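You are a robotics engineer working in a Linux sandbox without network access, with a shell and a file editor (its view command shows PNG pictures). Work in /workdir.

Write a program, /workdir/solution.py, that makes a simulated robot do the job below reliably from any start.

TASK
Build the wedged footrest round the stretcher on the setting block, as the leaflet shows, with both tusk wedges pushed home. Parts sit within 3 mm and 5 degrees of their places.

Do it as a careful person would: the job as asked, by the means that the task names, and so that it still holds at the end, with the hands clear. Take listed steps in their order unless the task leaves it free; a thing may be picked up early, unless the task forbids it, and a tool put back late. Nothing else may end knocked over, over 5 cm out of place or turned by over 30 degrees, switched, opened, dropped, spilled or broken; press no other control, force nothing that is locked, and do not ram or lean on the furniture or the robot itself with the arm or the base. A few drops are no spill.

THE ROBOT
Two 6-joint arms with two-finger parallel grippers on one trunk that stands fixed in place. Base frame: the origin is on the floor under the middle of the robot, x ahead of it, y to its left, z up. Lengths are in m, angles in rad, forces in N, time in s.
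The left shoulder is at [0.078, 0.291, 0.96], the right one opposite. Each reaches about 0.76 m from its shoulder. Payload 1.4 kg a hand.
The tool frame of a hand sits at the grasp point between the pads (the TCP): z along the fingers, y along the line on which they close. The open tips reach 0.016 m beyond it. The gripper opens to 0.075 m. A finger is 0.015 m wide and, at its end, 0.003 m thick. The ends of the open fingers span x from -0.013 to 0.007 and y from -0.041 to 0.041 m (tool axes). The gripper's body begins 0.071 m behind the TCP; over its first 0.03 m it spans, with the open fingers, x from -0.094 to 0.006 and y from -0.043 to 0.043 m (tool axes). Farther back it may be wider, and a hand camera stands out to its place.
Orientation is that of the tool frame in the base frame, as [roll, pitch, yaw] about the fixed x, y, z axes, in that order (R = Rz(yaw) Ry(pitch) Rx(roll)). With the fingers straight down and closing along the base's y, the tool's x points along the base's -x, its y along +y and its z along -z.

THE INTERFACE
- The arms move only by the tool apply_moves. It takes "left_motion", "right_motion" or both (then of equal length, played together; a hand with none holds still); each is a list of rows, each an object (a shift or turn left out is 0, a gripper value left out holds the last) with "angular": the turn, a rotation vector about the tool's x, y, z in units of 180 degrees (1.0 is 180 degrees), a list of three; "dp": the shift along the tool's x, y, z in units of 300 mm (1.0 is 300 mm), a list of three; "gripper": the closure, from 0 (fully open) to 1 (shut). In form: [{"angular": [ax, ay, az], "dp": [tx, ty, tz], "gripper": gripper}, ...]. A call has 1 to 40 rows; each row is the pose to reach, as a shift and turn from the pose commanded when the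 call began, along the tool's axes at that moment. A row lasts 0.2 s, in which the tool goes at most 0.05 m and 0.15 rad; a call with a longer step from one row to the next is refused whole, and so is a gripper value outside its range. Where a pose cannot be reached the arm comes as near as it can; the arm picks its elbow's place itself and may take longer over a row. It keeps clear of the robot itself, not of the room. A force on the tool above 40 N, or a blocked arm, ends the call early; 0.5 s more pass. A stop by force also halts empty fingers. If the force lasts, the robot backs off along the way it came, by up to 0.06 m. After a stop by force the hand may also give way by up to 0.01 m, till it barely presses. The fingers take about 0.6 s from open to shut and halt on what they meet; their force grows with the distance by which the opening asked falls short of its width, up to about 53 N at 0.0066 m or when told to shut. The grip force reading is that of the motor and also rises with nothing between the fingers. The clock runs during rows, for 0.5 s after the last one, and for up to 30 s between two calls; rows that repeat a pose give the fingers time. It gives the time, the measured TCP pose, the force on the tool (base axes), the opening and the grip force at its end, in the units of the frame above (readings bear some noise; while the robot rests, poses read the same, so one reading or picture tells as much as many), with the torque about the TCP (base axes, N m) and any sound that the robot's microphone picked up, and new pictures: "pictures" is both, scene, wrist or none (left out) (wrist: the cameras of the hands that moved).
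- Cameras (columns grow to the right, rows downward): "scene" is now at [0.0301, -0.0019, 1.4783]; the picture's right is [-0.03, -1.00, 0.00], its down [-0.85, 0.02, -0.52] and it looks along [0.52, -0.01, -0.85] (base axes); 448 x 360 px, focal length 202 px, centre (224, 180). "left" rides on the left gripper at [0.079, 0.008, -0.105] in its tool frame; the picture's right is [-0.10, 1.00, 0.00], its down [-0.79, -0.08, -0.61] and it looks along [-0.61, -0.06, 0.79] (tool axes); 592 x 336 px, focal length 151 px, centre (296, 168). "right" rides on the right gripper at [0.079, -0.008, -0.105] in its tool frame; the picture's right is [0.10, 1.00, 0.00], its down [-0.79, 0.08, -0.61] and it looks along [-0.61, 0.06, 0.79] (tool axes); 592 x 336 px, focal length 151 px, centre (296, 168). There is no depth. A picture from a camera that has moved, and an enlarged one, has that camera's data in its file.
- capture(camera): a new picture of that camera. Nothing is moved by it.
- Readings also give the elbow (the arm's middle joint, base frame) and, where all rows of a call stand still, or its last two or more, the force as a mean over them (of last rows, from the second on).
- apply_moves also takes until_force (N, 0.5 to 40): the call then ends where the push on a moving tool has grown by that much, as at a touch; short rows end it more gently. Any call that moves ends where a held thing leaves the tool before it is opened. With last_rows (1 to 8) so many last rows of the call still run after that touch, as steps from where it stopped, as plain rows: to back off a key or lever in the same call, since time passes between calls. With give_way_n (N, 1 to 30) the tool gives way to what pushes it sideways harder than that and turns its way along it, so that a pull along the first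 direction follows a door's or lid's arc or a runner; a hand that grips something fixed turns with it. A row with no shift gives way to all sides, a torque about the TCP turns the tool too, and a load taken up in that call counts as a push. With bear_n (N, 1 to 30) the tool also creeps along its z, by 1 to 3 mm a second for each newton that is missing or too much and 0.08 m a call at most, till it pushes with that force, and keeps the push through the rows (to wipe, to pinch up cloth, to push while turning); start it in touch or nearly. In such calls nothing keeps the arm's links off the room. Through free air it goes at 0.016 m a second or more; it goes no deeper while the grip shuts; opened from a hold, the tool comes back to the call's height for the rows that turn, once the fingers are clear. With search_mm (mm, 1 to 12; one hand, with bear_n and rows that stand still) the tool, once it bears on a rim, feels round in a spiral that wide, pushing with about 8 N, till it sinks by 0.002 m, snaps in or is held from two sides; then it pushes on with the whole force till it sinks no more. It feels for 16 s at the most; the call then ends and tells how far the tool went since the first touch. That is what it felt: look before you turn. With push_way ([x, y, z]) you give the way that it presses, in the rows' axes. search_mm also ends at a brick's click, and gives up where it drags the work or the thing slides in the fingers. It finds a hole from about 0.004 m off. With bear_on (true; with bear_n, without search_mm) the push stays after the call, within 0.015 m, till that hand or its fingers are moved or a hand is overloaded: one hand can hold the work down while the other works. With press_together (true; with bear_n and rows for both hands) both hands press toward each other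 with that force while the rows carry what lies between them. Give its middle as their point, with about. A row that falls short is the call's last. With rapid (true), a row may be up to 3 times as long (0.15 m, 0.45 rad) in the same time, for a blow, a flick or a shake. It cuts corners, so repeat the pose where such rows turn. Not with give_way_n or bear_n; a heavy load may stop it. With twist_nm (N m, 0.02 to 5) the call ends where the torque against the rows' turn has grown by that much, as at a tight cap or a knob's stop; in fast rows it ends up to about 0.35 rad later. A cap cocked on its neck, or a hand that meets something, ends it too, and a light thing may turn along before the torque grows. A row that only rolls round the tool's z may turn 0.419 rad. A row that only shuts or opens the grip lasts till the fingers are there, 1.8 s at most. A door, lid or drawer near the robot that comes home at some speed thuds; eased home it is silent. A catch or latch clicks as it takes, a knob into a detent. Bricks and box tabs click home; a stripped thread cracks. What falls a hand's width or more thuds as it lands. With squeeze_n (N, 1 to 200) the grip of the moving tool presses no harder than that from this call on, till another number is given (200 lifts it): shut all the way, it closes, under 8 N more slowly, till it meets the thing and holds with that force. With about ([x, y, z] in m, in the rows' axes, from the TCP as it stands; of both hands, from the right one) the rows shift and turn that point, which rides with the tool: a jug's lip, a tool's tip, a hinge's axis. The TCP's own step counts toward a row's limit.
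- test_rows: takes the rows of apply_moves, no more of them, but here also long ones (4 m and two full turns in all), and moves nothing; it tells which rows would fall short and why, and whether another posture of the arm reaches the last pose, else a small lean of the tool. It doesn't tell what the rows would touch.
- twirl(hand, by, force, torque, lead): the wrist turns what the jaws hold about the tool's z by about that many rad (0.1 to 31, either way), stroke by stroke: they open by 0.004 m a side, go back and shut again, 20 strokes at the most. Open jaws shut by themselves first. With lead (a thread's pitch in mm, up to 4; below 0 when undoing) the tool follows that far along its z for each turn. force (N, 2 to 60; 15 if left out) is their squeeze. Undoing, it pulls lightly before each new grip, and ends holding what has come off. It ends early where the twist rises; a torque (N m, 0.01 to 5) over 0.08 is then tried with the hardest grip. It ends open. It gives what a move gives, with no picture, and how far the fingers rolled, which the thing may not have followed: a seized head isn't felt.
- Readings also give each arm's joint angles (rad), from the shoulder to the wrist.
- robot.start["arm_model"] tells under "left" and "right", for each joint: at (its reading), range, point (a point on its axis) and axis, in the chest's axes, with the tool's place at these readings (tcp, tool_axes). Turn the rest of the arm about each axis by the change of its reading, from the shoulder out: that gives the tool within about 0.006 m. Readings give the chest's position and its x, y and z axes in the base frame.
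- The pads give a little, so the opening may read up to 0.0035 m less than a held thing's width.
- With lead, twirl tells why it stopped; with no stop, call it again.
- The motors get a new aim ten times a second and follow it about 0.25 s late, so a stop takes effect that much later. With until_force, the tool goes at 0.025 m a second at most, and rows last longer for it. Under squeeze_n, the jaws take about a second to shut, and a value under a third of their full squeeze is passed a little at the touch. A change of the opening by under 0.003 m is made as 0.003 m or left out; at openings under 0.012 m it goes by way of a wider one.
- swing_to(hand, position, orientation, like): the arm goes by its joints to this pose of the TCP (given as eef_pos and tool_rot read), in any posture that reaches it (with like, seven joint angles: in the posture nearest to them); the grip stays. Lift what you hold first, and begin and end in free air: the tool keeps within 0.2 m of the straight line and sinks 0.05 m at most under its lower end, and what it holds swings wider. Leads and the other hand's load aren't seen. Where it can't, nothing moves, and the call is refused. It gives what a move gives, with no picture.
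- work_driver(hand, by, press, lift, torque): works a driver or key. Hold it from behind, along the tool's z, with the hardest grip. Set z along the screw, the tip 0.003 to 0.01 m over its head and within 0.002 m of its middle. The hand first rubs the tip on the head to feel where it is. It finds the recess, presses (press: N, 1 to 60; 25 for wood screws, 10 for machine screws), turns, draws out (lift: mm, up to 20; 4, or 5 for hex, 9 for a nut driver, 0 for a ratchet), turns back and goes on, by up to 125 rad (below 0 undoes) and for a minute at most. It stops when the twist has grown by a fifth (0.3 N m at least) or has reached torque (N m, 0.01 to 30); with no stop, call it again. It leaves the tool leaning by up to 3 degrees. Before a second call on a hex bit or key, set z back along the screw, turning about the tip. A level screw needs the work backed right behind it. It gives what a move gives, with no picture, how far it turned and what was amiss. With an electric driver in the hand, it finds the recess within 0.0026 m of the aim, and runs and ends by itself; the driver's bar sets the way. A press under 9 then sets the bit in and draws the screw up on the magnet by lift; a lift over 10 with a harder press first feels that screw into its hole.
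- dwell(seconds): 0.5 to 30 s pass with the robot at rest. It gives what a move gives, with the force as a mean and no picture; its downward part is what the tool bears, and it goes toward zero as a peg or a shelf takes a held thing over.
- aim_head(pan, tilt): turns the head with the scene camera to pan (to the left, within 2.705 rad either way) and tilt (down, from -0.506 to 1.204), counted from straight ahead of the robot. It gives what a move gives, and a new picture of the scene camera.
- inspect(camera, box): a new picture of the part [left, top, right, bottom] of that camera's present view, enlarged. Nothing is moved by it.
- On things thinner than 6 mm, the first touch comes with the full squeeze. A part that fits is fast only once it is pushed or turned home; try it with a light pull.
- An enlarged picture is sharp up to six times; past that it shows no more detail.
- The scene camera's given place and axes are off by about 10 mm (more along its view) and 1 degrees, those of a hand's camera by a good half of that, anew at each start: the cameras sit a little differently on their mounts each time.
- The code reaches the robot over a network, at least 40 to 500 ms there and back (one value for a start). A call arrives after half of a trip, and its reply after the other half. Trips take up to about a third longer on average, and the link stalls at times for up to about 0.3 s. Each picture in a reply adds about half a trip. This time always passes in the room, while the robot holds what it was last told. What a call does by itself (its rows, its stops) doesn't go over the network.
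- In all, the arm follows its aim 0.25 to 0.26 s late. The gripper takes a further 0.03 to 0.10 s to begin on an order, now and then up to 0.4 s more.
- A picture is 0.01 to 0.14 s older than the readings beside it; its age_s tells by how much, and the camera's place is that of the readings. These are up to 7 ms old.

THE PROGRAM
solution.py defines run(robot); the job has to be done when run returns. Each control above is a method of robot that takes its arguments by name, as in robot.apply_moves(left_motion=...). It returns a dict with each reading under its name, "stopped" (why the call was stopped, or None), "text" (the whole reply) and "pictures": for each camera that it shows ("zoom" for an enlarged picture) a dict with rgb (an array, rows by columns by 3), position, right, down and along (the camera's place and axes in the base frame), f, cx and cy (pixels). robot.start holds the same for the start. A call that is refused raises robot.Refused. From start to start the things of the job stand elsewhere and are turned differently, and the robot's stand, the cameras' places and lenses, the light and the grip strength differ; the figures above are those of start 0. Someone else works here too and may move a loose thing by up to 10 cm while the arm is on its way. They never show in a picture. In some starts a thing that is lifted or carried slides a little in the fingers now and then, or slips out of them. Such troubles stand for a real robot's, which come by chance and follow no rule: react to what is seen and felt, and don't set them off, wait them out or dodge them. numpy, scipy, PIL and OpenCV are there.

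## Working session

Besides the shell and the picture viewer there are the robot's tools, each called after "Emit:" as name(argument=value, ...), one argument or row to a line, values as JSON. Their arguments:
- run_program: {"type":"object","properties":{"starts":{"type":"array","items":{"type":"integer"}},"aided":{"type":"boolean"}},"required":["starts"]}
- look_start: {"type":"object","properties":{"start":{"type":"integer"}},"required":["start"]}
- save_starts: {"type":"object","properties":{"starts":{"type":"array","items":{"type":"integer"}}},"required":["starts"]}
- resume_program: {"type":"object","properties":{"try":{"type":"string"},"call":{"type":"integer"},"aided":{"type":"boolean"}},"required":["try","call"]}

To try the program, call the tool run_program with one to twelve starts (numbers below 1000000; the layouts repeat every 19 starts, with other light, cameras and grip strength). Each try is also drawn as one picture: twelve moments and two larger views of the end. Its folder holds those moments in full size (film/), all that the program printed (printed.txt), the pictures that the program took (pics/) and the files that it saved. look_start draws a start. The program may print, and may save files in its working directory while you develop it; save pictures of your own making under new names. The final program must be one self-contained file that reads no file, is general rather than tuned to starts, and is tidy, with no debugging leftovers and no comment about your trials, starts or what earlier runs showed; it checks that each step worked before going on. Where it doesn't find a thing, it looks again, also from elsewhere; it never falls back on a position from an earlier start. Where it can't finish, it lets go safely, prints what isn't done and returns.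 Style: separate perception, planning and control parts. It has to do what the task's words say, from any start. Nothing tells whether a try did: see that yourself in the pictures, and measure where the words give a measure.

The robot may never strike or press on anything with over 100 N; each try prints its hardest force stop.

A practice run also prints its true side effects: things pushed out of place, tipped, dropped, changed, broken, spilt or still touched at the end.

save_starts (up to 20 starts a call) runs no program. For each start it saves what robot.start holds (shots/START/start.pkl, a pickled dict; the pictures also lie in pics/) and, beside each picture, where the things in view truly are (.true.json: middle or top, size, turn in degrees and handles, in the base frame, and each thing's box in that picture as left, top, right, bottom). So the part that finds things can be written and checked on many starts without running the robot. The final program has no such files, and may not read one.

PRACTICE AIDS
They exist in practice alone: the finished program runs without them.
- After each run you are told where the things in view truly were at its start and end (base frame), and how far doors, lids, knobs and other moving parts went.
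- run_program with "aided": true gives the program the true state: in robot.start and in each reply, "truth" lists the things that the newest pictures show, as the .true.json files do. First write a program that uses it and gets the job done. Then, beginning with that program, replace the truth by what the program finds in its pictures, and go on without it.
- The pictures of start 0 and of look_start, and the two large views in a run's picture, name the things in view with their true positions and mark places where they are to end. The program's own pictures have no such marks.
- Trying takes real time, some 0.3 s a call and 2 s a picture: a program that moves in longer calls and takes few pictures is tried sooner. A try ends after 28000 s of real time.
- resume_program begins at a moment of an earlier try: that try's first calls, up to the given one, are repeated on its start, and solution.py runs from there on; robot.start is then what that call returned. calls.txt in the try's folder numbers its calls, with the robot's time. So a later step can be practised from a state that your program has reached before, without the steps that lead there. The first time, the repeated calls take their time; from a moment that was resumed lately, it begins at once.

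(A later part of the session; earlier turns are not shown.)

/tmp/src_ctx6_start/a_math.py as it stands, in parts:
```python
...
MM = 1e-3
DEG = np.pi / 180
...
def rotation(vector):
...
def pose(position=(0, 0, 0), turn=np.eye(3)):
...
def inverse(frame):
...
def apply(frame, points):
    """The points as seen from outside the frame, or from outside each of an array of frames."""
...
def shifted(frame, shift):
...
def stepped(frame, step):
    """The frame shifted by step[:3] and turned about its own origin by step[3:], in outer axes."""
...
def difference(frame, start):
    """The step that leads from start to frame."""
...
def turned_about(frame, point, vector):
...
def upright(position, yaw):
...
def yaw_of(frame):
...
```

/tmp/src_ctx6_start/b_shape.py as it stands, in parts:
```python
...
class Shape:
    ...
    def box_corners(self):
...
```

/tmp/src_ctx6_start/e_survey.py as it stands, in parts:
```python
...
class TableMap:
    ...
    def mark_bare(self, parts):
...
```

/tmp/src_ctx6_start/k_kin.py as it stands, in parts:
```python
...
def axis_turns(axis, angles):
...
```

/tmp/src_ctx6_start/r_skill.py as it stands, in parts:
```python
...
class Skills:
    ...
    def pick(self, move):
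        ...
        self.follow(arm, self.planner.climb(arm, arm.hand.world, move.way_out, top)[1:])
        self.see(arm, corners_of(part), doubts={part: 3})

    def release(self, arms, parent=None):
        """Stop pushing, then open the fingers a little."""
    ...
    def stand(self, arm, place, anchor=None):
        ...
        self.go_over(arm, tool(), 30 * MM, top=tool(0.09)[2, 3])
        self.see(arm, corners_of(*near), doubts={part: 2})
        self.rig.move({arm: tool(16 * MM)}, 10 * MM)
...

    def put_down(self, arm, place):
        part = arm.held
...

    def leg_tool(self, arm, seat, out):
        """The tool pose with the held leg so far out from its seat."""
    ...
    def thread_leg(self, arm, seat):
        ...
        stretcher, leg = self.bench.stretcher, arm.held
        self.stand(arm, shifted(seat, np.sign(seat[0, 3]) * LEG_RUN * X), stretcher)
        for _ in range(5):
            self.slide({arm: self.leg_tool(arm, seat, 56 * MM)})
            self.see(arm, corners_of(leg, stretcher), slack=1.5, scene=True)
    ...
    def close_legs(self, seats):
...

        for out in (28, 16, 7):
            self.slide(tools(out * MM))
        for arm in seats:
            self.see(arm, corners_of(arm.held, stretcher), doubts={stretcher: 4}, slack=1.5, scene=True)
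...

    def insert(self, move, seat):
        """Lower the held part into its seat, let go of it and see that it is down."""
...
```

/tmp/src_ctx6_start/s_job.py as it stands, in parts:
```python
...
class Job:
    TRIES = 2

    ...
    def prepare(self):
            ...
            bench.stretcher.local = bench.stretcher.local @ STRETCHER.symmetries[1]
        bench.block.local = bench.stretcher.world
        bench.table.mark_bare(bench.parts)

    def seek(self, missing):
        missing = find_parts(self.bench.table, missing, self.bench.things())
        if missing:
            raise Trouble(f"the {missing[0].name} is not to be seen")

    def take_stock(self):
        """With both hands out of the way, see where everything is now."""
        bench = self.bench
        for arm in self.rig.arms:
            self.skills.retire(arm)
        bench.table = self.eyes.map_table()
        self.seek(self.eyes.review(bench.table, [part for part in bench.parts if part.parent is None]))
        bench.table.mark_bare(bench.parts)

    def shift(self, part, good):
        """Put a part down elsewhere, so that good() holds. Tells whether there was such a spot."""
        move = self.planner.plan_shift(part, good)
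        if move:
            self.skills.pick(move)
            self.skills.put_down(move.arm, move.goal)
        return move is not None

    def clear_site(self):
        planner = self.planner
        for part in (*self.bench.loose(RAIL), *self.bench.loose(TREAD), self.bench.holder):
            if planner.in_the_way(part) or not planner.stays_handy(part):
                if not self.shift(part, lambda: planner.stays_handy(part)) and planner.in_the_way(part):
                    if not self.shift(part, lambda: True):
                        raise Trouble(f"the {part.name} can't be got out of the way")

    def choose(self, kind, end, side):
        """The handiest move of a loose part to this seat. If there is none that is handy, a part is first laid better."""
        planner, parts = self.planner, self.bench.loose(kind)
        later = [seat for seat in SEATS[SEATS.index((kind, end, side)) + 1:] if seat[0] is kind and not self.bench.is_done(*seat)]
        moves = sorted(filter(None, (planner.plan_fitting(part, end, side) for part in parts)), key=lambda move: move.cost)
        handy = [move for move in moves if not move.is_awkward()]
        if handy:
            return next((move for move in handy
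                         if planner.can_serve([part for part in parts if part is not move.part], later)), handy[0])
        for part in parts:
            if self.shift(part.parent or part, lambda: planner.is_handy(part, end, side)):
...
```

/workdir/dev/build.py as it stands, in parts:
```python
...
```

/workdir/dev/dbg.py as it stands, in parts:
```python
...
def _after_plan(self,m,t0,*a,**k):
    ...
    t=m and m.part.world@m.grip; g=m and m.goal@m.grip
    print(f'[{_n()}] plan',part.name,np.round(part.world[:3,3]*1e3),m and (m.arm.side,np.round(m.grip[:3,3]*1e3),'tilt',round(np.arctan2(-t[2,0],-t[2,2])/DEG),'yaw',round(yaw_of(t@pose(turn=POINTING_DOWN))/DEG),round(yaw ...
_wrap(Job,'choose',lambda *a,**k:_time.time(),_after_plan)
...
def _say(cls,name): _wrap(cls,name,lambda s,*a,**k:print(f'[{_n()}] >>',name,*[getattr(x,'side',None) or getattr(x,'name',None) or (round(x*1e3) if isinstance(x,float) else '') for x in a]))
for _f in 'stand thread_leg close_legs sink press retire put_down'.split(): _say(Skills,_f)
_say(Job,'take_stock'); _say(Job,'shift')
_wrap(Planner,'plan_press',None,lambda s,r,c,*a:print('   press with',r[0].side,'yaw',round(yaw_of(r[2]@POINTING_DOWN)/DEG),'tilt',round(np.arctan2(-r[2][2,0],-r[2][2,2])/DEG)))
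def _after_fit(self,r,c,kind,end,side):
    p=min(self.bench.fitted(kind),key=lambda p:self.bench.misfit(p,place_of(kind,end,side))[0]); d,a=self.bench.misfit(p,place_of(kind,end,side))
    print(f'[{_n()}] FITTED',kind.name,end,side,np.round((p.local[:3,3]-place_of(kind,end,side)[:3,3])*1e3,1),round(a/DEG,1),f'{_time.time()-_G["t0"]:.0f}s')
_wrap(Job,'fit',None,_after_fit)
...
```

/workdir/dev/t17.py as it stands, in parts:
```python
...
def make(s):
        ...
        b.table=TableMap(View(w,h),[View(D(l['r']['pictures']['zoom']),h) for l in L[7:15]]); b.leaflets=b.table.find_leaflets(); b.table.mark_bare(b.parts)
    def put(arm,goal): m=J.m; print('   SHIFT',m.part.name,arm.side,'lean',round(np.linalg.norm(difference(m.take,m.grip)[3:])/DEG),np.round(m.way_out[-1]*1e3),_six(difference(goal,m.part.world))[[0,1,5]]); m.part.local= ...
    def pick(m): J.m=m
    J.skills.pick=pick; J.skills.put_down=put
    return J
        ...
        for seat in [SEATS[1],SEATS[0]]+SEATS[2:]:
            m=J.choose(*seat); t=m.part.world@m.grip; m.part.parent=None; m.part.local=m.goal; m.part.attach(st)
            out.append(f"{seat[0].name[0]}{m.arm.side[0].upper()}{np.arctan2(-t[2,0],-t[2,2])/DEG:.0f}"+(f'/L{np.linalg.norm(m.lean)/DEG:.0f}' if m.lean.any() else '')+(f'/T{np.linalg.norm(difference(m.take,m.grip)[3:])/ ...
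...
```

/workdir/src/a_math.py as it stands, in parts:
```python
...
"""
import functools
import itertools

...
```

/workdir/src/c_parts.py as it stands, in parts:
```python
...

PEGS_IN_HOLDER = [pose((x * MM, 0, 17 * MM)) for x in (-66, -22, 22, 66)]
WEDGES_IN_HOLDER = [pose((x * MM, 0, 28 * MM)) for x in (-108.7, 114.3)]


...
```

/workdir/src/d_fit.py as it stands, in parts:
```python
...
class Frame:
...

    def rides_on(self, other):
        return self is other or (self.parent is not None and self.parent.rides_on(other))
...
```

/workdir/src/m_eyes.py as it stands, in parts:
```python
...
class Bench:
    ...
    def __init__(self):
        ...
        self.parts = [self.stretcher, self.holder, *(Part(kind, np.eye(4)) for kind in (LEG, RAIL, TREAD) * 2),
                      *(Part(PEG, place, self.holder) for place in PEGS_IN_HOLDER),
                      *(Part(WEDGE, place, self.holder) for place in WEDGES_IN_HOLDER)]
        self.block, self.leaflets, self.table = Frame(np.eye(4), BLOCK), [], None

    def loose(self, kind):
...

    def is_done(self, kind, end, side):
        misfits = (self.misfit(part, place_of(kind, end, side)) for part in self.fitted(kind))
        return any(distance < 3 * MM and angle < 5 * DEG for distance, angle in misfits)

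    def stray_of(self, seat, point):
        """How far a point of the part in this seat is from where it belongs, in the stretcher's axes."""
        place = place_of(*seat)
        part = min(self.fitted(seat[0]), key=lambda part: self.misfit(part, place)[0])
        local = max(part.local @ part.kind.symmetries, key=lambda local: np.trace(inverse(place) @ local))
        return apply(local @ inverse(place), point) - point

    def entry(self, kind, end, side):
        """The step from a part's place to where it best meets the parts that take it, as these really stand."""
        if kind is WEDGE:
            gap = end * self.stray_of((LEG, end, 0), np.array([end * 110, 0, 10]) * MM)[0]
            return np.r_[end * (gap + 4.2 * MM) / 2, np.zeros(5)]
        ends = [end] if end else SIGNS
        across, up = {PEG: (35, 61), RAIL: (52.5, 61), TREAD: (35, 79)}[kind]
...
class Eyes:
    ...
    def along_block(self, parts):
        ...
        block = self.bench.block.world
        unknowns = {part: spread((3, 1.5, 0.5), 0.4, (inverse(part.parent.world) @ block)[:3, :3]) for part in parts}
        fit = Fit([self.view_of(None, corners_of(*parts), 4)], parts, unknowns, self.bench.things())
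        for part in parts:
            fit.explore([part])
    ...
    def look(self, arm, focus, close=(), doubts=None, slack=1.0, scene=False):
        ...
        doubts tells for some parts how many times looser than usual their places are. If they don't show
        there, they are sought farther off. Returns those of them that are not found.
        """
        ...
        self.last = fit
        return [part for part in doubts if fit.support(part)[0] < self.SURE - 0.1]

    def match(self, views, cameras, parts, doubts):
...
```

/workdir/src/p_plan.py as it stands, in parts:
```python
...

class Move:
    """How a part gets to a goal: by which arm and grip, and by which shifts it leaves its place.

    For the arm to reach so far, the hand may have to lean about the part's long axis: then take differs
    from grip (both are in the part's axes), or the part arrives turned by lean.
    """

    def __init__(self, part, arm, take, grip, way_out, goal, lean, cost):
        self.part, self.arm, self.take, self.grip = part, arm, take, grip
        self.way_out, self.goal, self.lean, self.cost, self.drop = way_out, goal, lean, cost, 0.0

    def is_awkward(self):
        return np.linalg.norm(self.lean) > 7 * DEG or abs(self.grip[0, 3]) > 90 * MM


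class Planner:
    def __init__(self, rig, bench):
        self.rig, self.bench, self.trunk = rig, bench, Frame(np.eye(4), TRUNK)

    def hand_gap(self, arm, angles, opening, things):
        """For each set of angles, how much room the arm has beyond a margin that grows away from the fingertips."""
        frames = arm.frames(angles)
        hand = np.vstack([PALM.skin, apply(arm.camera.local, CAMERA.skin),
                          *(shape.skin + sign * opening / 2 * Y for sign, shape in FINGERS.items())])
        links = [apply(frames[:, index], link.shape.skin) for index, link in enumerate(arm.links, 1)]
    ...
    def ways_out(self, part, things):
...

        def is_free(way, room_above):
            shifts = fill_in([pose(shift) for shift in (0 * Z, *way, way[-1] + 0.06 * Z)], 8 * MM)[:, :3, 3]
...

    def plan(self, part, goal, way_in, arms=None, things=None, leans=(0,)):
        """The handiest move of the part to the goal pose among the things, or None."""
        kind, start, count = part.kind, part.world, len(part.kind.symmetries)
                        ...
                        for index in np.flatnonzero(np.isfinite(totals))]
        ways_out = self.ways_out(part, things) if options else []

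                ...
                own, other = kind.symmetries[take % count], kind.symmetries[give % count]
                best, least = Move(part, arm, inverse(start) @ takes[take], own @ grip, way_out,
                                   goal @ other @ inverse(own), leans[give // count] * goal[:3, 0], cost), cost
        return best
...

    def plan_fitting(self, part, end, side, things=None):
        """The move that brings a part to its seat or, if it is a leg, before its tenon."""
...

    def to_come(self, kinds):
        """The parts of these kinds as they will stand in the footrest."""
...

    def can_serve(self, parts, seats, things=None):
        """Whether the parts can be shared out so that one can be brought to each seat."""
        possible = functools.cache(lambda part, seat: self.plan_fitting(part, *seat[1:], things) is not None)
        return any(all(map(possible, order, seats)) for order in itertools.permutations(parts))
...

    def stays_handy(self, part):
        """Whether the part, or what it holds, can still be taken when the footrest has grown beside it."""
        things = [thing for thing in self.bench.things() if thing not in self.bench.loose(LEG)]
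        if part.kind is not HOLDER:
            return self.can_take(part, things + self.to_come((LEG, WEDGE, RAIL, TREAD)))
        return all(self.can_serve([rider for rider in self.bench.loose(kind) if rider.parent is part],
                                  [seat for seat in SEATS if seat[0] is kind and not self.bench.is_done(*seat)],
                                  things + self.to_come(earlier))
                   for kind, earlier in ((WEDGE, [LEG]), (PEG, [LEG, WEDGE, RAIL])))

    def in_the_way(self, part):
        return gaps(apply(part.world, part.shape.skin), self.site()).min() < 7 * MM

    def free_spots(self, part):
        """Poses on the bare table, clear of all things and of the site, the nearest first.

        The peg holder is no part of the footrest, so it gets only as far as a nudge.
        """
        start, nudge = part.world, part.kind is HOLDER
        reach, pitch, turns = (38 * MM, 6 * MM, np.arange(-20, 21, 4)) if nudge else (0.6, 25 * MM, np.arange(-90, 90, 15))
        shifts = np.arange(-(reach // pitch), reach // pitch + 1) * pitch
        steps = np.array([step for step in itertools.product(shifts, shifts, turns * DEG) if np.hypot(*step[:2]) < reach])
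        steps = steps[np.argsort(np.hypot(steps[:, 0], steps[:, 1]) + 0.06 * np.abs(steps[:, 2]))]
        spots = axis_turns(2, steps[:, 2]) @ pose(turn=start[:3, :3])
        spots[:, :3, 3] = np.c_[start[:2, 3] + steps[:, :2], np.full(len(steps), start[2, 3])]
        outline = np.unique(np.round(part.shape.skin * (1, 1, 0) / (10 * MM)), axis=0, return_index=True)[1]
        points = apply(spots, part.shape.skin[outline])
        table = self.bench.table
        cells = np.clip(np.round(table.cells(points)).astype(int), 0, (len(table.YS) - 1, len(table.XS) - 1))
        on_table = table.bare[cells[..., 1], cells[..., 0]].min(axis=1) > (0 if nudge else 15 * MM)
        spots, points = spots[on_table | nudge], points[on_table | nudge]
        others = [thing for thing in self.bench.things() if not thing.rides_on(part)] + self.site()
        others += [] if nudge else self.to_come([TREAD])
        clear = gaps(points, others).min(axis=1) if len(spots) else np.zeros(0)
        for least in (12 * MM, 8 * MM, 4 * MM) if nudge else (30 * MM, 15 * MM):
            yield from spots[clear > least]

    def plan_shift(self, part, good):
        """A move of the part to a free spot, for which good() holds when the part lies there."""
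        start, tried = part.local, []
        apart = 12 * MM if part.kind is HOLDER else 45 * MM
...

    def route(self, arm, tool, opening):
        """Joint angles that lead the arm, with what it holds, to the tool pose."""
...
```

View /workdir/v/a.png

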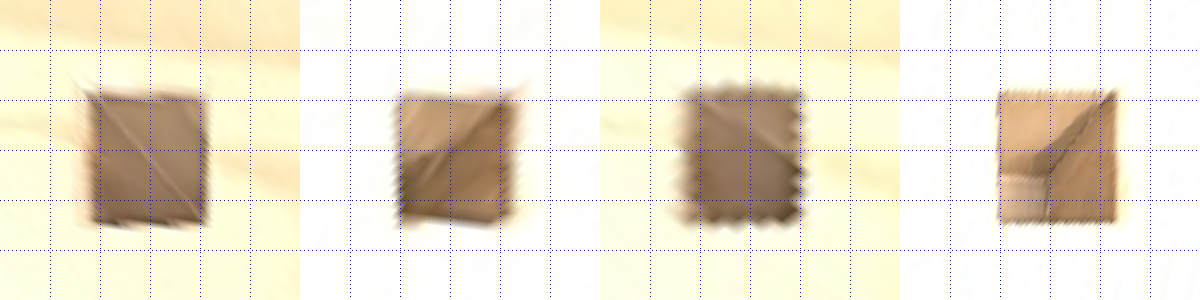

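```bash
cd /workdir; python3 - <<'E'
exec(open('dev/sub.py').read())
sub('a_math','import functools\n','import contextlib\nimport functools\n')
sub('c_parts',
'''PEGS_IN_HOLDER = [pose((x * MM, 0, 17 * MM)) for x in (-66, -22, 22, 66)]
WEDGES_IN_HOLDER = [pose((x * MM, 0, 28 * MM)) for x in (-108.7, 114.3)]
''','''IN_HOLDER = {PEG: [pose((x * MM, 0, 17 * MM)) for x in (-66, -22, 22, 66)],
             WEDGE: [upright((x * MM, 0, 28 * MM), yaw) @ pose(2.8 * MM * X) for yaw in (0, np.pi) for x in (-111.5, 111.5)]}
''')
sub('d_fit',
'''    def rides_on(self, other):''','''    @contextlib.contextmanager
    def imagined(self, local, parent):
        kept, self.local, self.parent = (self.local, self.parent), local, parent
        yield
        self.local, self.parent = kept

    def rides_on(self, other):''')
sub('m_eyes',
'''                      *(Part(PEG, place, self.holder) for place in PEGS_IN_HOLDER),
                      *(Part(WEDGE, place, self.holder) for place in WEDGES_IN_HOLDER)]
        self.block, self.leaflets, self.table = Frame(np.eye(4), BLOCK), [], None
''','''                      *(Part(PEG, place, self.holder) for place in IN_HOLDER[PEG]),
                      *(Part(WEDGE, place, self.holder) for place in IN_HOLDER[WEDGE][:2])]
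        self.block, self.leaflets, self.table, self.holder_home = Frame(np.eye(4), BLOCK), [], None, None
''',
'''    def is_done(self, kind, end, side):
        misfits = (self.misfit(part, place_of(kind, end, side)) for part in self.fitted(kind))
        return any(distance < 3 * MM and angle < 5 * DEG for distance, angle in misfits)

    def stray_of(self, seat, point):
        """How far a point of the part in this seat is from where it belongs, in the stretcher's axes."""
        place = place_of(*seat)
        part = min(self.fitted(seat[0]), key=lambda part: self.misfit(part, place)[0])
        local = max(part.local @ part.kind.symmetries, key=lambda local: np.trace(inverse(place) @ local))
        return apply(local @ inverse(place), point) - point

    def entry(self, kind, end, side):
        """The step from a part's place to where it best meets the parts that take it, as these really stand."""
        if kind is WEDGE:
            gap = end * self.stray_of((LEG, end, 0), np.array([end * 110, 0, 10]) * MM)[0]
            return np.r_[end * (gap + 4.2 * MM) / 2, np.zeros(5)]
''','''    def occupant(self, seat):
        """The part that is in this seat, well or badly, or None."""
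        place = place_of(*seat)
        return next((part for part in self.parts if part.kind is seat[0]
                     and np.all(np.abs(apply(inverse(self.stretcher.world @ place), part.world[:3, 3]))
                                < np.array([52 if part.kind is LEG else 15, 12, 35]) * MM)), None)

    def height_in(self, seat):
        """How far the part in this seat stands over its place."""
        return self.stray_of(seat, place_of(*seat)[:3, 3])[2]

    def is_done(self, seat):
        part = self.occupant(seat)
        if part is None or part.parent is not self.stretcher:
            return False
        sunk = min(self.height_in(seat), 0) if part.kind is WEDGE else 0
        distance, angle = self.misfit(part, shifted(place_of(*seat), sunk * Z))
        return distance < 2.5 * MM and angle < 5 * DEG

    def open_seats(self, kind=None):
        return [seat for seat in SEATS if kind in (None, seat[0]) and not self.is_done(seat)]

    def stray_of(self, seat, point):
        """How far a point of the part in this seat is from where it belongs, in the stretcher's axes."""
        place, part = place_of(*seat), self.occupant(seat)
        if part is None:
            raise Trouble(f"a {seat[0].name} has left its place")
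        local = inverse(self.stretcher.world) @ part.world
        local = max(local @ part.kind.symmetries, key=lambda local: np.trace(inverse(place) @ local))
        return apply(local @ inverse(place), point) - point

    def entry(self, seat, height):
        """The step from a part's place to where it best meets the parts that take it, as these really stand."""
        kind, end, side = seat
        if kind is WEDGE:
            gap = end * self.stray_of((LEG, end, 0), np.array([end * 110, 0, 10]) * MM)[0]
            return np.r_[end * (gap + 4.2 * MM * np.clip(height / kind.gates[0], 0, 1)) / 2, np.zeros(5)]
''',
'''        unknowns = {part: spread((3, 1.5, 0.5), 0.4, (inverse(part.parent.world) @ block)[:3, :3]) for part in parts}
        fit = Fit([self.view_of(None, corners_of(*parts), 4)], parts, unknowns, self.bench.things())
''','''        things = [thing for part in parts for thing in self.bench.with_riders(part)]
        unknowns = {part: spread((3, 1.5, 0.5), 0.4, (part.local @ inverse(part.world) @ block)[:3, :3]) for part in parts}
        fit = Fit([self.view_of(None, corners_of(*things), 4)], things, unknowns, self.bench.things())
''',
'''there, they are sought farther off. Returns those of them that are not found.''',
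'''there, they are sought farther off. Returns those of them that are not found, and other parts on the
        table that are plainly gone.''',
'''        return [part for part in doubts if fit.support(part)[0] < self.SURE - 0.1]
''','''        supports = {part: fit.support(part) for part in parts}
        return [part for part, (share, points) in supports.items()
                if (share < self.SURE - 0.1 if part in doubts else part.parent is None and share < 0.45 and points > 40)]
''')
s=open('src/p_plan.py').read()
a=s.index('class Move:'); b=s.index('class Planner:')
s=s[:a]+'''class Move:
    """How a part gets to a goal: by which arm and grip, and by which shifts it leaves its place.

    For the arm to reach so far, the hand may have to lean about the part's long axis: then take differs
    from grip (both are in the part's axes), or the part arrives turned by lean.
    """

    def __init__(self, part, arm, goal, take=None, grip=None, way_out=None, lean=0 * X, cost=0.0):
        self.part, self.arm, self.goal, self.take, self.grip = part, arm, goal, take, grip
        self.way_out, self.lean, self.cost = way_out, lean, cost
        self.base, self.place, self.seat, self.gates, self.drop = None, goal, None, (), 0.0

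    def into(self, base, seat=None, drop=0.0):
        """The goal is a drop over a seat on the stretcher or over a hole in the peg holder, not on the table."""
        self.base, self.seat, self.drop, self.cost = base, seat, drop, self.cost + 100 * drop
        self.place = shifted(inverse(base.world) @ self.goal, -drop * Z)
        self.gates = self.part.kind.gates if seat else [13 * MM]
        return self

    def is_awkward(self):
        return np.linalg.norm(self.lean) > 7 * DEG or abs(self.grip[0, 3]) > 90 * MM or self.drop > 6 * MM


'''+s[b:]
a=s.index('    def plan_fitting('); b=s.index('    def to_come(')
s=s[:a]+'''    def plan_fitting(self, part, seat, things=None):
        """The move that brings a part to the seat or, if it is a leg, before its tenon."""
        kind, stretcher = part.kind, self.bench.stretcher
        goal = stretcher.world @ place_of(*seat)
        if kind is LEG:
            outward = LEG_RUN * goal[:3, 0]
            way_in, stays = [outward, outward + 30 * MM * Z], part is self.bench.occupant(seat)
            move = self.plan(part, goal, way_in, [self.rig.arms[seat[1] > 0]], things, stays=stays)
            return move and move.into(stretcher, seat)
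        leans = np.array([0, 2, 4, 6, 9]) * DEG if kind in (RAIL, TREAD) else (0,)
        for drop in kind.drops:
            move = self.plan(part, shifted(goal, drop * Z), [(kind.gates[0] - drop + 12 * MM) * Z], things=things, leans=leans)
            if move:
                return move.into(stretcher, seat, drop)
        return None

    def plan_press(self, seat):
        """The arm, and its tool's pose on the part, with which the shut fingertips best push it down into its seat."""
        bench, kind, place = self.bench, seat[0], place_of(*seat)
        part, alongs = bench.occupant(seat), {WEDGE: (2, 5), PEG: (0,)}.get(kind, (0, -40, 40, -80, 80))
        points = apply(place, [(along * MM, 0, kind.shape.high[2]) for along in alongs])
        points = apply(bench.stretcher.world, points + bench.stray_of(seat, points))
        yaws = yaw_of(bench.stretcher.world) + np.arange(0, 360, 15) * DEG
        stances = list(itertools.product(points, yaws, np.arange(-10, 51, 10) * DEG))
        tools = np.array([pose(point, hand_turn(yaw, tilt)) @ pose(-16 * MM * Z) for point, yaw, tilt in stances])
        costs = np.array([abs(tilt) - 100 * point[2] for point, _, tilt in stances])
        others, options = [thing for thing in bench.things() if thing is not part], []
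        for arm in self.rig.arms:
            room = np.minimum(*(arm.angles_for(pose(height * Z) @ tools)[1] for height in (-0.06, 0.04)))
            options += [(cost + 4 * max(0.4 - spare, 0), arm, tool)
                        for cost, tool, spare in zip(costs, tools, room) if spare > LEAST_ROOM]
        for _, arm, tool in sorted(options, key=lambda option: option[0]):
            if self.is_clear(arm, self.climb(arm, shifted(tool, -bench.height_in(seat) * Z), [30 * MM * Z]), 3 * MM, others):
                return arm, inverse(part.world) @ tool
        raise Trouble(f"the fingertips do not get at the {part.name}")

    def is_handy(self, part, seat):
        move = self.plan_fitting(part, seat)
        return move is not None and not move.is_awkward()

'''+s[b:]
a=s.index('    def stays_handy('); b=s.index('    def route(')
s=s[:a]+'''    def stays_handy(self, part):
        """Whether the part, or what it holds, can still be taken when the footrest has grown beside it."""
        bench = self.bench
        if part.kind is LEG:
            return self.can_serve(bench.loose(LEG), bench.open_seats(LEG))
        things = [thing for thing in bench.things() if thing not in bench.loose(LEG)]
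        if part.kind is not HOLDER:
            return self.can_take(part, things + self.to_come((LEG, WEDGE, RAIL, TREAD)))
        return all(self.can_take(rider, things + self.to_come([LEG] if rider.kind is WEDGE else [LEG, WEDGE, RAIL]))
                   for rider in bench.with_riders(part) if rider is not part)

    def in_the_way(self, part):
        return gaps(apply(part.world, part.shape.skin), self.site()).min() < 7 * MM

    def free_spots(self, part):
        """Where the part can be left, the nearest first: each a pose and the frame in which it is given.

        Pegs and wedges go into the holder, other parts on the bare table, clear of all things and of the
        site. The peg holder is no part of the footrest, so it gets only as far as a nudge.
        """
        bench, nudge = self.bench, part.kind is HOLDER
        if part.kind in IN_HOLDER:
            taken = [other.local[0, 3] for other in bench.parts if other.parent is bench.holder and other is not part]
            return [(place, bench.holder) for place in IN_HOLDER[part.kind]
                    if all(abs(place[0, 3] - along) > 15 * MM for along in taken)]
        start = bench.holder_home if nudge else part.world
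        reach, pitch, turns = (38 * MM, 6 * MM, np.arange(-20, 21, 4)) if nudge else (0.6, 25 * MM, np.arange(-90, 90, 15))
        shifts = np.arange(-(reach // pitch), reach // pitch + 1) * pitch
        steps = np.array([step for step in itertools.product(shifts, shifts, turns * DEG) if np.hypot(*step[:2]) < reach])
        steps = steps[np.argsort(np.hypot(steps[:, 0], steps[:, 1]) + 0.06 * np.abs(steps[:, 2]))]
        spots = axis_turns(2, steps[:, 2] + yaw_of(start))
        spots[:, :3, 3] = np.c_[start[:2, 3] + steps[:, :2], np.full(len(steps), part.kind.lies_at)]
        outline = np.unique(np.round(part.shape.skin * (1, 1, 0) / (10 * MM)), axis=0, return_index=True)[1]
        points, table = apply(spots, part.shape.skin[outline]), bench.table
        cells = np.clip(np.round(table.cells(points)).astype(int), 0, (len(table.YS) - 1, len(table.XS) - 1))
        on_table = nudge | (table.bare[cells[..., 1], cells[..., 0]].min(axis=1) > 15 * MM)
        spots, points = spots[on_table], points[on_table]
        others = [thing for thing in bench.things() if not thing.rides_on(part)] + self.site()
        others += [] if nudge else self.to_come([TREAD])
        clear = gaps(points, others).min(axis=1) if len(spots) else np.zeros(0)
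        margins = (12 * MM, 8 * MM, 4 * MM) if nudge else (30 * MM, 15 * MM)
        return [(spot, None) for least in margins for spot in spots[clear > least]]

    def plan_shift(self, part, good):
        """A move of the part to a free spot, for which good() holds when the part lies there."""
        tried, apart = [], {HOLDER: 12, PEG: 1, WEDGE: 1}.get(part.kind, 45) * MM
        for spot, base in self.free_spots(part) if self.can_take(part) else ():
            ends = apply(spot, part.shape.box_corners())
            if any(np.abs(ends - other).max() < apart for other in tried):
                continue
            tried.append(ends)
            with part.imagined(spot, base):
                suits, goal = good(), part.world
            move = suits and self.plan(part, goal, [30 * MM * Z])
            if move:
                return move.into(base) if base else move
            if len(tried) > 120:
                break
        return None

    def plan_return(self, arm):
        """A move that leaves the held part where it came from or at another free spot, with the grip as it is."""
        part, origin = arm.held, arm.origin
        others = [thing for thing in self.bench.things() if not thing.rides_on(part)]
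        with part.imagined(origin.local, origin.parent):
            spots = self.free_spots(part)[:600]
            if origin.parent is None and part.kind not in IN_HOLDER and not self.in_the_way(part):
                spots.insert(0, (origin.local, None))
        for (spot, base), symmetry in itertools.product(spots, part.kind.symmetries):
            goal = Frame(spot, parent=base).world @ symmetry
            if self.is_clear(arm, self.climb(arm, goal @ inverse(part.local), [30 * MM * Z]), arm.opening + 8 * MM, others):
                return Move(part, arm, goal).into(base) if base else Move(part, arm, goal)
        raise Trouble(f"there is no spot to put the {part.name} down")

'''+s[b:]
open('src/p_plan.py','w').write(s)
sub('p_plan',
'arms=None, things=None, leans=(0,)):','arms=None, things=None, leans=(0,), stays=False):',
'''"""The handiest move of the part to the goal pose among the things, or None."""''',
'''"""The handiest move of the part to the goal pose among the things, or None. One that stays is not lifted."""''',
'ways_out = self.ways_out(part, things) if options else []','ways_out = self.ways_out(part, things) if options and not stays else [[30 * MM * Z]]',
'''                best, least = Move(part, arm, inverse(start) @ takes[take], own @ grip, way_out,
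                                   goal @ other @ inverse(own), leans[give // count] * goal[:3, 0], cost), cost''',
'''                best, least = Move(part, arm, goal @ other @ inverse(own), inverse(start) @ takes[take], own @ grip,
                                   way_out, leans[give // count] * goal[:3, 0], cost), cost''',
'self.plan_fitting(part, *seat[1:], things)','self.plan_fitting(part, seat)',
'def can_serve(self, parts, seats, things=None):','def can_serve(self, parts, seats):')

s=open('src/r_skill.py').read()
a=s.index('    def put_down('); b=s.index('    def leg_tool(')
s=s[:a]+'''    def leave_on_table(self, arm):
        part = arm.held
        self.release([arm])
        part.local = upright((*part.local[:2, 3], part.kind.lies_at), yaw_of(part.local))
        self.withdraw(arm)

    def deliver(self, move):
        if move.base:
            self.insert(move)
        else:
            self.stand(move.arm, move.goal)
            self.leave_on_table(move.arm)
            self.see(move.arm, corners_of(move.part), doubts={move.part: 3})

    def retire(self, arm):
        """Whatever went before: leave the arm parked, with nothing in its hand."""
        if not arm.anchored:
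            self.rig.anchor(arm)
        if arm.held:
            self.rig.set_opening([arm], 0)
        part = arm.held
        if part and arm.opening < part.kind.width - 4.5 * MM:
            part.attach(None)
            arm.held = None
        elif part and corners_of(part)[:, 2].min() < TABLE + 7 * MM:
            self.leave_on_table(arm)
        elif not part and arm.opening > 3 * MM:
            self.rig.set_opening([arm], min(arm.opening + 6 * MM, FULL_OPENING))
        if arm.held or arm.hand.world[2, 3] < TRAVEL_HEIGHT - 10 * MM:
            self.withdraw(arm)
        if arm.held:
            self.deliver(self.planner.plan_return(arm))
        self.park(arm)

'''+s[b:]
a=s.index('    def insert(')
s=s[:a]+'''    def drive(self, arm, seat, tool, look):
        """Bear down on the part in the seat, harder and harder, till it is home."""
        for force in (2.5, 3.7, 5, 6.5, 8.5, 11) if seat[0] is WEDGE else (3, 7, 12):
            self.rig.move({arm: tool(0)}, 6 * MM, 0.5 * LEVEL, {arm: -force * Z}, shake=0.6)
            look(slack=1.5)
            if self.bench.height_in(seat) < 0.7 * MM:
                break

    def recentre(self, arm):
        """If the footrest has crept along its block, draw it back by the held part, which sits in it."""
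        stretcher, axis = self.bench.stretcher, self.bench.block.world[:3, 0]
        astray = self.eyes.along_block([stretcher])[0]
        way = -np.sign(astray)
        tool = shifted(arm.hand.world, -astray * axis)
        for force in np.arange(1, 7, 0.3) if abs(astray) > 1.4 * MM else ():
            self.rig.move({arm: tool}, 5 * MM, HELD, {arm: way * force * axis}, shake=0.8)
            if way * self.eyes.along_block([stretcher])[0] > -0.7 * MM:
                break

    def insert(self, move):
        """Lower the held part into its seat, let go of it and see that it is down."""
        arm, part, kind, base, place = move.arm, move.part, move.part.kind, move.base, move.place
        pivot = place[:3, 3] + (move.gates[0] + kind.shape.low[2]) * Z
        lean = move.lean @ base.world[:3, :3]

        def tool(height, offset=(0, 0)):
            raised = turned_about(shifted(place, np.r_[offset, height]), pivot, lean)
            entry = self.bench.entry(move.seat, height) if move.seat else np.zeros(6)
            return base.world @ stepped(raised, entry) @ inverse(part.local)

        def look(**options):
            site = apply(base.world @ place, kind.shape.box_corners())
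            close = [np.vstack([site, corners_of(part)])] * (kind in (WEDGE, PEG))
            self.see(arm, corners_of(part, *self.bench.with_riders(base)), close, **{"scene": True, **options})

        self.go_over(arm, tool(move.drop), move.gates[0] - move.drop + 14 * MM)
        look(scene=False)
        self.rig.move({arm: tool(move.gates[0] + 12 * MM)}, 6 * MM)
        for gate in move.gates:
            self.sink(arm, tool, gate, look)
        self.rig.move({arm: tool(move.drop or -4 * MM)}, 4 * MM, 0.5 * LEVEL, shake=1)
        if kind is WEDGE and move.seat and not move.drop:
            self.drive(arm, move.seat, tool, look)
        if kind in (RAIL, TREAD) and move.seat[2] < 0:
            self.recentre(arm)
        self.release([arm], base)
        part.local = place
        self.withdraw(arm)
        look(doubts={part: 3, base: 2})

    def press(self, seat, arm, stance):
        """Push down with the shut fingertips on the part in the seat. The stance is the tool's pose on it."""
        part = self.bench.occupant(seat)

        def tool(height):
            return shifted(part.world @ stance, height * Z)

        def look(**options):
            self.see(arm, corners_of(part, *self.bench.fitted(LEG)), [corners_of(part)], doubts={part: 2}, **options)

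        self.go_over(arm, tool(0), 30 * MM, 0)
        look()
        self.settle(arm, tool(22 * MM), 2 * MM, shake=0)
        look(scene=True)
        if self.bench.height_in(seat) > 1 * MM:
            self.settle(arm, tool(5 * MM), 1.2 * MM)
            self.rig.move({arm: tool(-5 * MM)}, 3 * MM, 0.5 * LEVEL, shake=1)
            self.drive(arm, seat, tool, look)
            self.rig.move({arm: tool(0)}, 8 * MM, HELD)
        self.withdraw(arm)
        look(scene=True)
'''
open('src/r_skill.py','w').write(s)
sub('r_skill',
'self.see(arm, corners_of(part), doubts={part: 3})\n\n    def release','self.see(arm, corners_of(part))\n\n    def release',
'self.see(arm, corners_of(*near), doubts={part: 2})','self.see(arm, corners_of(*near))')

s=open('src/s_job.py').read()
a=s.index('    def seek(')
s=s[:a]+'''    def seek(self, missing):
        bench = self.bench
        left = find_parts(bench.table, missing, bench.things())
        if left:
            raise Trouble(f"the {left[0].name} is not to be seen")
        if bench.holder in missing:
            bench.holder_home = bench.holder.world

    def take_stock(self):
        """With both hands out of the way, see where everything is now."""
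        bench = self.bench
        for arm in self.rig.arms:
            self.skills.retire(arm)
        bench.table = self.eyes.map_table()
        self.seek(self.eyes.review(bench.table, [part for part in bench.parts if part.parent is None]))
        bench.table.mark_bare(bench.parts)

    def shift(self, part, good):
        """Put a part down elsewhere, so that good() holds. Tells whether there was such a spot."""
        move = self.planner.plan_shift(part, good)
        if move:
            self.skills.pick(move)
            self.skills.deliver(move)
        return move is not None

    def uncover(self, part):
        """If a neighbour keeps the fingers from the part, put that neighbour elsewhere."""
        bench, planner, skin = self.bench, self.planner, apply(part.world, part.shape.skin)
        neighbours = [other for other in bench.parts if other.parent is None and other not in (part, bench.stretcher)]
        for other in sorted(neighbours, key=lambda other: gaps(skin, [other], 0.2).min())[:3]:
            if planner.can_take(part):
                break
            if planner.can_take(part, [thing for thing in bench.things() if not thing.rides_on(other)]):
                self.shift(other, lambda: planner.stays_handy(other) and planner.can_take(part))

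    def clear_site(self):
        bench, planner = self.bench, self.planner
        for part in (*bench.loose(RAIL), *bench.loose(TREAD), bench.holder):
            if planner.in_the_way(part) or not planner.stays_handy(part):
                self.uncover(part)
                if not self.shift(part, lambda: planner.stays_handy(part)) and planner.in_the_way(part):
                    if not self.shift(part, lambda: True):
                        raise Trouble(f"the {part.name} can't be got out of the way")

    def choose(self, seat):
        """The handiest move of a loose part to this seat. If there is none that is handy, a part is first laid better."""
        bench, planner, kind = self.bench, self.planner, seat[0]
        others = [other for other in SEATS if other[0] is kind and other != seat]
        parts = [part for part in bench.loose(kind) if part not in map(bench.occupant, others)]
        later = [other for other in others if not bench.occupant(other)]
        moves = sorted(filter(None, (planner.plan_fitting(part, seat) for part in parts)), key=lambda move: move.cost)
        handy = [move for move in moves if not move.is_awkward()]
        if handy:
            return next((move for move in handy
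                         if planner.can_serve([part for part in parts if part is not move.part], later)), handy[0])
        for part in parts:
            self.uncover(part)
            suits = functools.partial(planner.is_handy, part, seat)
            if suits() or self.shift(part, suits) or (part.parent and not moves and self.shift(part.parent, suits)):
                moves = list(filter(None, [planner.plan_fitting(part, seat)]))
                break
        if not moves:
            raise Trouble(f"there is no way to bring a {kind.name} to its place")
        return moves[0]

    def fit_legs(self):
        self.clear_site()
        places = {}
        for arm in self.rig.arms:
            seat = (LEG, -arm.sign, 0)
            leg = self.bench.occupant(seat)
            move = self.planner.plan_fitting(leg, seat) if leg else self.choose(seat)
            if move is None:
                raise Trouble("the fingers do not get at a leg")
            places[arm] = move.place
            if leg:
                self.skills.grasp(move)
            else:
                self.skills.pick(move)
            self.skills.thread_leg(arm, move.place)
        self.skills.close_legs(places)

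    def fit(self, seat, afresh):
        """Fill the seat. A part that sits there badly is pressed down or, to begin afresh, taken out and put in again."""
        bench, part = self.bench, self.bench.occupant(seat)
        if seat[0] is LEG:
            self.fit_legs()
            return
        move = self.choose(seat) if part is None else afresh and self.planner.plan_fitting(part, seat)
        if move:
            self.skills.pick(move)
            self.skills.insert(move)
        if not bench.is_done(seat) or (seat[0] is WEDGE and bench.height_in(seat) > 1.2 * MM):
            self.skills.press(seat, *self.planner.plan_press(seat))

    def build(self):
        self.prepare()
        self.carry_on()

    def carry_on(self):
        failures, troubled = dict.fromkeys(SEATS, 0), False
        while self.bench.open_seats() and max(failures.values()) < self.TRIES:
            seat = self.bench.open_seats()[0]
            try:
                if troubled:
                    self.take_stock()
                troubled = False
                self.fit(seat, failures[seat] % 2 == 1)
                if not self.bench.is_done(seat):
                    raise Trouble(f"a {seat[0].name} does not sit in its place")
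            except Trouble as trouble:
                print("Trouble:", trouble)
                failures[seat], troubled = failures[seat] + 1, True
        for arm in self.rig.arms:
            self.skills.retire(arm)


def run(robot):
    try:
        Job(robot).build()
    except Trouble as trouble:
        print("Not done:", trouble)
'''
open('src/s_job.py','w').write(s)
sub('s_job','TRIES = 2','TRIES = 3','''        bench.block.local = bench.stretcher.world
''','''        bench.block.local, bench.holder_home = bench.stretcher.world, bench.holder.world
''')
sub('r_skill','''        self.stand(arm, shifted(seat, np.sign(seat[0, 3]) * LEG_RUN * X), stretcher)
        for _ in range(5):
''','''        if leg is self.bench.occupant((LEG, np.sign(seat[0, 3]), 0)):
            if self.leg_error(arm, seat)[0] < 47 * MM:
                return
        else:
            self.stand(arm, shifted(seat, np.sign(seat[0, 3]) * LEG_RUN * X), stretcher)
        for _ in range(5):
''',
'''        for out in (28, 16, 7):
            self.slide(tools(out * MM))
''','''        for out in np.array([28, 16, 7]) * MM:
            if any(self.leg_error(arm, seat)[0] > out for arm, seat in seats.items()):
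                self.slide(tools(out))
''')
sub('dev/dbg',"'stand thread_leg close_legs sink press retire put_down'","'stand thread_leg close_legs sink press retire deliver drive recentre'",
"""print('   press with',r[0].side,'yaw',round(yaw_of(r[2]@POINTING_DOWN)/DEG),'tilt',round(np.arctan2(-r[2][2,0],-r[2][2,2])/DEG))""","""print('   press with',r[0].side,'tilt',round(np.arctan2(-r[1][2,0],-r[1][2,2])/DEG))""",
"""def _after_fit(self,r,c,kind,end,side):
""","""def _after_fit(self,r,c,seat,afresh):
    kind,end,side=seat
""","""round(np.linalg.norm(m.lean)/DEG),len(m.way_out))""","""round(np.linalg.norm(m.lean)/DEG),len(m.way_out),'drop',round(m.drop*1e3))""",
"""round(a/DEG,1),f'{_time.time()-_G["t0"]:.0f}s')""","""round(a/DEG,1),f'{_time.time()-_G["t0"]:.0f}s',_truth('tusk wedge') if kind is WEDGE else '')""")
sub('dev/t17',"""    def put(arm,goal): m=J.m; print('   SHIFT',m.part.name,arm.side,'lean',round(np.linalg.norm(difference(m.take,m.grip)[3:])/DEG),np.round(m.way_out[-1]*1e3),_six(difference(goal,m.part.world))[[0,1,5]]); m.part.local=goal""",
"""    def put(m): print('   SHIFT',m.part.name,m.arm.side,'lean',round(np.linalg.norm(difference(m.take,m.grip)[3:])/DEG),np.round(m.way_out[-1]*1e3),_six(difference(m.goal,m.part.world))[[0,1,5]]); m.part.local,m.part.parent=m.place,m.base""",
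"J.skills.put_down=put","J.skills.deliver=put; b.holder_home=b.holder.world",
"m=J.choose(*seat)","m=J.choose(seat)","m.part.parent=None; m.part.local=m.goal; m.part.attach(st)","m.part.parent,m.part.local=st,m.place")
E
python3 dev/build.py; (timeout 500 python3 -u dev/t17.py 0 1 2 4 5 6 8 9 10 7 > /tmp/a.txt 2>&1 &) ; timeout 500 python3 -u dev/t17.py 3 11 12 13 14 15 16 17 18 > /tmp/b.txt 2>&1; sleep 45; cat /tmp/a.txt /tmp/b.txt | grep -v '>> shift'
```

```text
2196 lines
layout 0 lL20 lR30 wR-20@2,24 wL-10@2,24 rR50/L6 rR30 pR30 pL30 pR20 pL30 tL50/L4 tL40 1s 3s
   SHIFT wedge right lean 0 [ 0.  0. 40.] [ 19.4 222.2   0. ]
layout 1 lL10 lR10 wR40@6,24 wL-0@4,24 rR40 rR20 pR20 pL10 pR10 pL10 tL20 tL10 1s 3s
   SHIFT peg holder right lean 0 [ 0.  0. 30.] [ -6.   0. -12.]
layout 2 lL10 lR10 wL10@6,28 wL-0@4,24 rR40 rR20 pR10 pL-0 pL10 pL30 tL10 tL10 1s 4s
   SHIFT peg holder left lean 0 [ 0.  0. 30.] [0. 0. 4.]
layout 4 lL10 lR30 wR40@6,24 wL-0@4,24 rL50 rR40 pR30 pL20 pR20 pL10 tL40 tL20 1s 3s
layout 5 lL10 lR10 wR40@6,24 wL10@6,28 rR40 rR20 pR20 pL10 pR10 pL10 tL20 tL10 1s 3s
   SHIFT peg holder left lean 0 [ 0.  0. 30.] [-6.  0. 20.]
layout 6 lL10 lR10 wR50@4,24 wL-20@2,28 rR20 rR10 pR10 pL10 pR10 pL10 tL30 tL20 1s 4s
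layout 8 lL10 lR10 wR40@6,24 wL10@6,28 rR40 rR20/T12 pR20 pL20 pR10 pL10 tL40 tL30 1s 2s
   SHIFT peg holder left lean 0 [ 0.  0. 30.] [  0.   0. -12.]
layout 9 lL20 lR10 wR-40@6,24 wR10@6,28 rR20 rR10 pR10 pL30 pR10 pR10 tL40 tL30 1s 3s
   SHIFT peg holder left lean 0 [ 0.  0. 30.] [-6.  0. 20.]
layout 10 lL10 lR10 wR40@6,24 wL10@6,28 rR40 rR10 pR20 pL20 pR10 pL-0 tL30 tL20 1s 3s
   SHIFT leg left lean 0 [ 0.  0. 30.] [ 0. 25. 30.]
   SHIFT rail right lean 18 [ 0.  0. 30.] [   0. -300.  -60.]
   SHIFT wedge right lean 0 [ 0.  0. 40.] [  30.3 -215.3  180. ]
layout 3 lL50 lR20 wR10@6,28 wL50@4,24 rR50/L6 rR20 pR30 pR40 pR10 pR30 tR40/L4 tL50 5s 8s
layout 11 lL10 lR20 wR40@6,24 wL10@6,28 rR50 rR30 pR30 pL20 pR20 pL10 tL40 tL20 1s 2s
layout 12 lL40 lR20 wR40@6,24 wL-20@2,24 rR50/L6 rL40 pR30 pL30 pR20 pL20 tL50/L4 tL40 3s 5s
   SHIFT peg holder left lean 0 [ 0.  0. 30.] [  0.   0. -12.]
layout 13 lL10 lR20 wR40@6,24 wL10@6,28 rR50 rR30 pR30 pL20 pR20 pL20 tL40 tL20 1s 3s
layout 14 lL30 lR20 wR40@6,24 wL-10@2,24 rR50/L6 rR40 pR30 pL40 pR20 pL30 tR50/L2 tL40 5s 9s
layout 15 lL10 lR10 wR-10@2,24 wL-10@2,24 rR30 rR10 pR10 pL20 pR10 pR20 tL40 tL20 1s 2s
   SHIFT rail right lean 6 [-117.  -25.   34.] [ 125. -100.   -0.]
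   SHIFT wedge right lean 0 [ 0.  0. 40.] [-19.9 227.7 180. ]
layout 16 lL20 lR10 wR40@6,24 wL40@6,24 rR20 rR10 pR10 pL30 pR10 pL20 tR40 tL30 14s 17s
layout 17 lL20 lR40 wR50@4,24 wL-0@4,24 rL50/L6/T18 rR50 pL40 pL30 pL30 pL10 tL50/L2 tL30 1s 3s
layout 18 lL10 lR10 wR40@6,24 wL-0@4,24 rR20 rR10 pR-0 pL10 pL20 pL10 tL20 tL10 1s 5s
```

```bash
cd /workdir; sleep 60; tail -5 /tmp/a.txt; cat > /tmp/t.py <<'E'
exec(open('/workdir/dev/t17.py').read().split("if __name__")[0])
import cProfile,pstats
J=make(7); b=J.bench; P=J.planner
tr=[p for p in b.loose(TREAD) if P.in_the_way(p)][0]
cProfile.run('P.can_take(tr)','/tmp/prof'); pstats.Stats('/tmp/prof').sort_stats('cumtime').print_stats(12)
E
python3 /tmp/t.py | grep -E 'string|seconds' | cut -c1-120
```

```text
[0] >> shift leg 
   SHIFT leg left lean 0 [ 0.  0. 30.] [ 0. 25. 30.]
[0] >> shift tread 
   SHIFT tread left lean 0 [-7. 75. 34.] [ 75. 225.  60.]
layout 7 lL10 lR20 wR40@6,24 wL10@6,28 rR50 rR20 pR20 pL20 pR10 pL30 tL40 tL30 90s 92s
         436629 function calls (434547 primitive calls) in 3.199 seconds
        1    0.000    0.000    3.200    3.200 <string>:1(<module>)
        1    0.000    0.000    3.200    3.200 <string>:1519(can_take)
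        1    0.002    0.002    3.200    3.200 <string>:1417(plan)
      344    0.697    0.002    2.642    0.008 <string>:373(gaps)
        1    0.000    0.000    2.249    2.249 <string>:1396(ways_out)
      231    0.054    0.000    2.232    0.010 <string>:1403(is_free)
      112    0.007    0.000    0.682    0.006 <string>:1373(hand_gap)
      100    0.003    0.000    0.666    0.007 <string>:1433(handy)
```

```bash
cd /workdir; python3 - <<'E'
exec(open('dev/sub.py').read())
s=open('src/p_plan.py').read()
a=s.index('        def is_free(way, room_above):'); b=s.index('    def plan(self')
s=s[:a]+'''        def room(shifts):
            return gaps(load + shifts[:, None], things, 12 * MM).min(axis=1)

        rises = np.outer(np.arange(0, 100, 8) * MM, Z)
        if room(rises).min() > needed:
            return [[height]]
        ways = []
        for angle in np.arange(16) * np.pi / 8:
            for aside in np.outer(np.arange(15, 240, 15) * MM, rotation(angle * Z) @ part.world[:3, 0]) + 4 * MM * Z:
                if room(aside[None])[0] < needed:
                    break
                above = room(aside + rises)
                if above.min() > needed and above[4:].min() > 8 * MM:
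                    ways.append([4 * MM * Z, aside, aside + height])
                    break
        return sorted(ways, key=lambda way: np.linalg.norm(way[-1]))

'''+s[b:]
open('src/p_plan.py','w').write(s)
E
python3 dev/build.py moves; timeout 500 python3 -u dev/t17.py 7 16 3 | grep -v '>> shift'
```

```text
2199 lines
   SHIFT leg left lean 0 [ 0.  0. 30.] [ 0. 25. 30.]
   SHIFT tread left lean 0 [-7. 75. 34.] [ 75. 225.  60.]
layout 7 lL10 lR20 wR40@6,24 wL10@6,28 rR50 rR20 pR20 pL20 pR10 pL30 tL40 tL30 31s 33s
   SHIFT rail right lean 6 [-117.  -25.   34.] [ 125. -100.   -0.]
   SHIFT wedge right lean 0 [ 0.  0. 40.] [-19.9 227.7 180. ]
layout 16 lL20 lR10 wR40@6,24 wL40@6,24 rR20 rR10 pR10 pL30 pR10 pL20 tR40 tL30 9s 12s
   SHIFT rail right lean 18 [ 0.  0. 30.] [   0. -300.  -60.]
   SHIFT wedge right lean 0 [ 0.  0. 40.] [  30.3 -215.3  180. ]
layout 3 lL50 lR20 wR10@6,28 wL50@4,24 rR50/L6 rR20 pR30 pR40 pR10 pR30 tR40/L4 tL50 5s 8s
```

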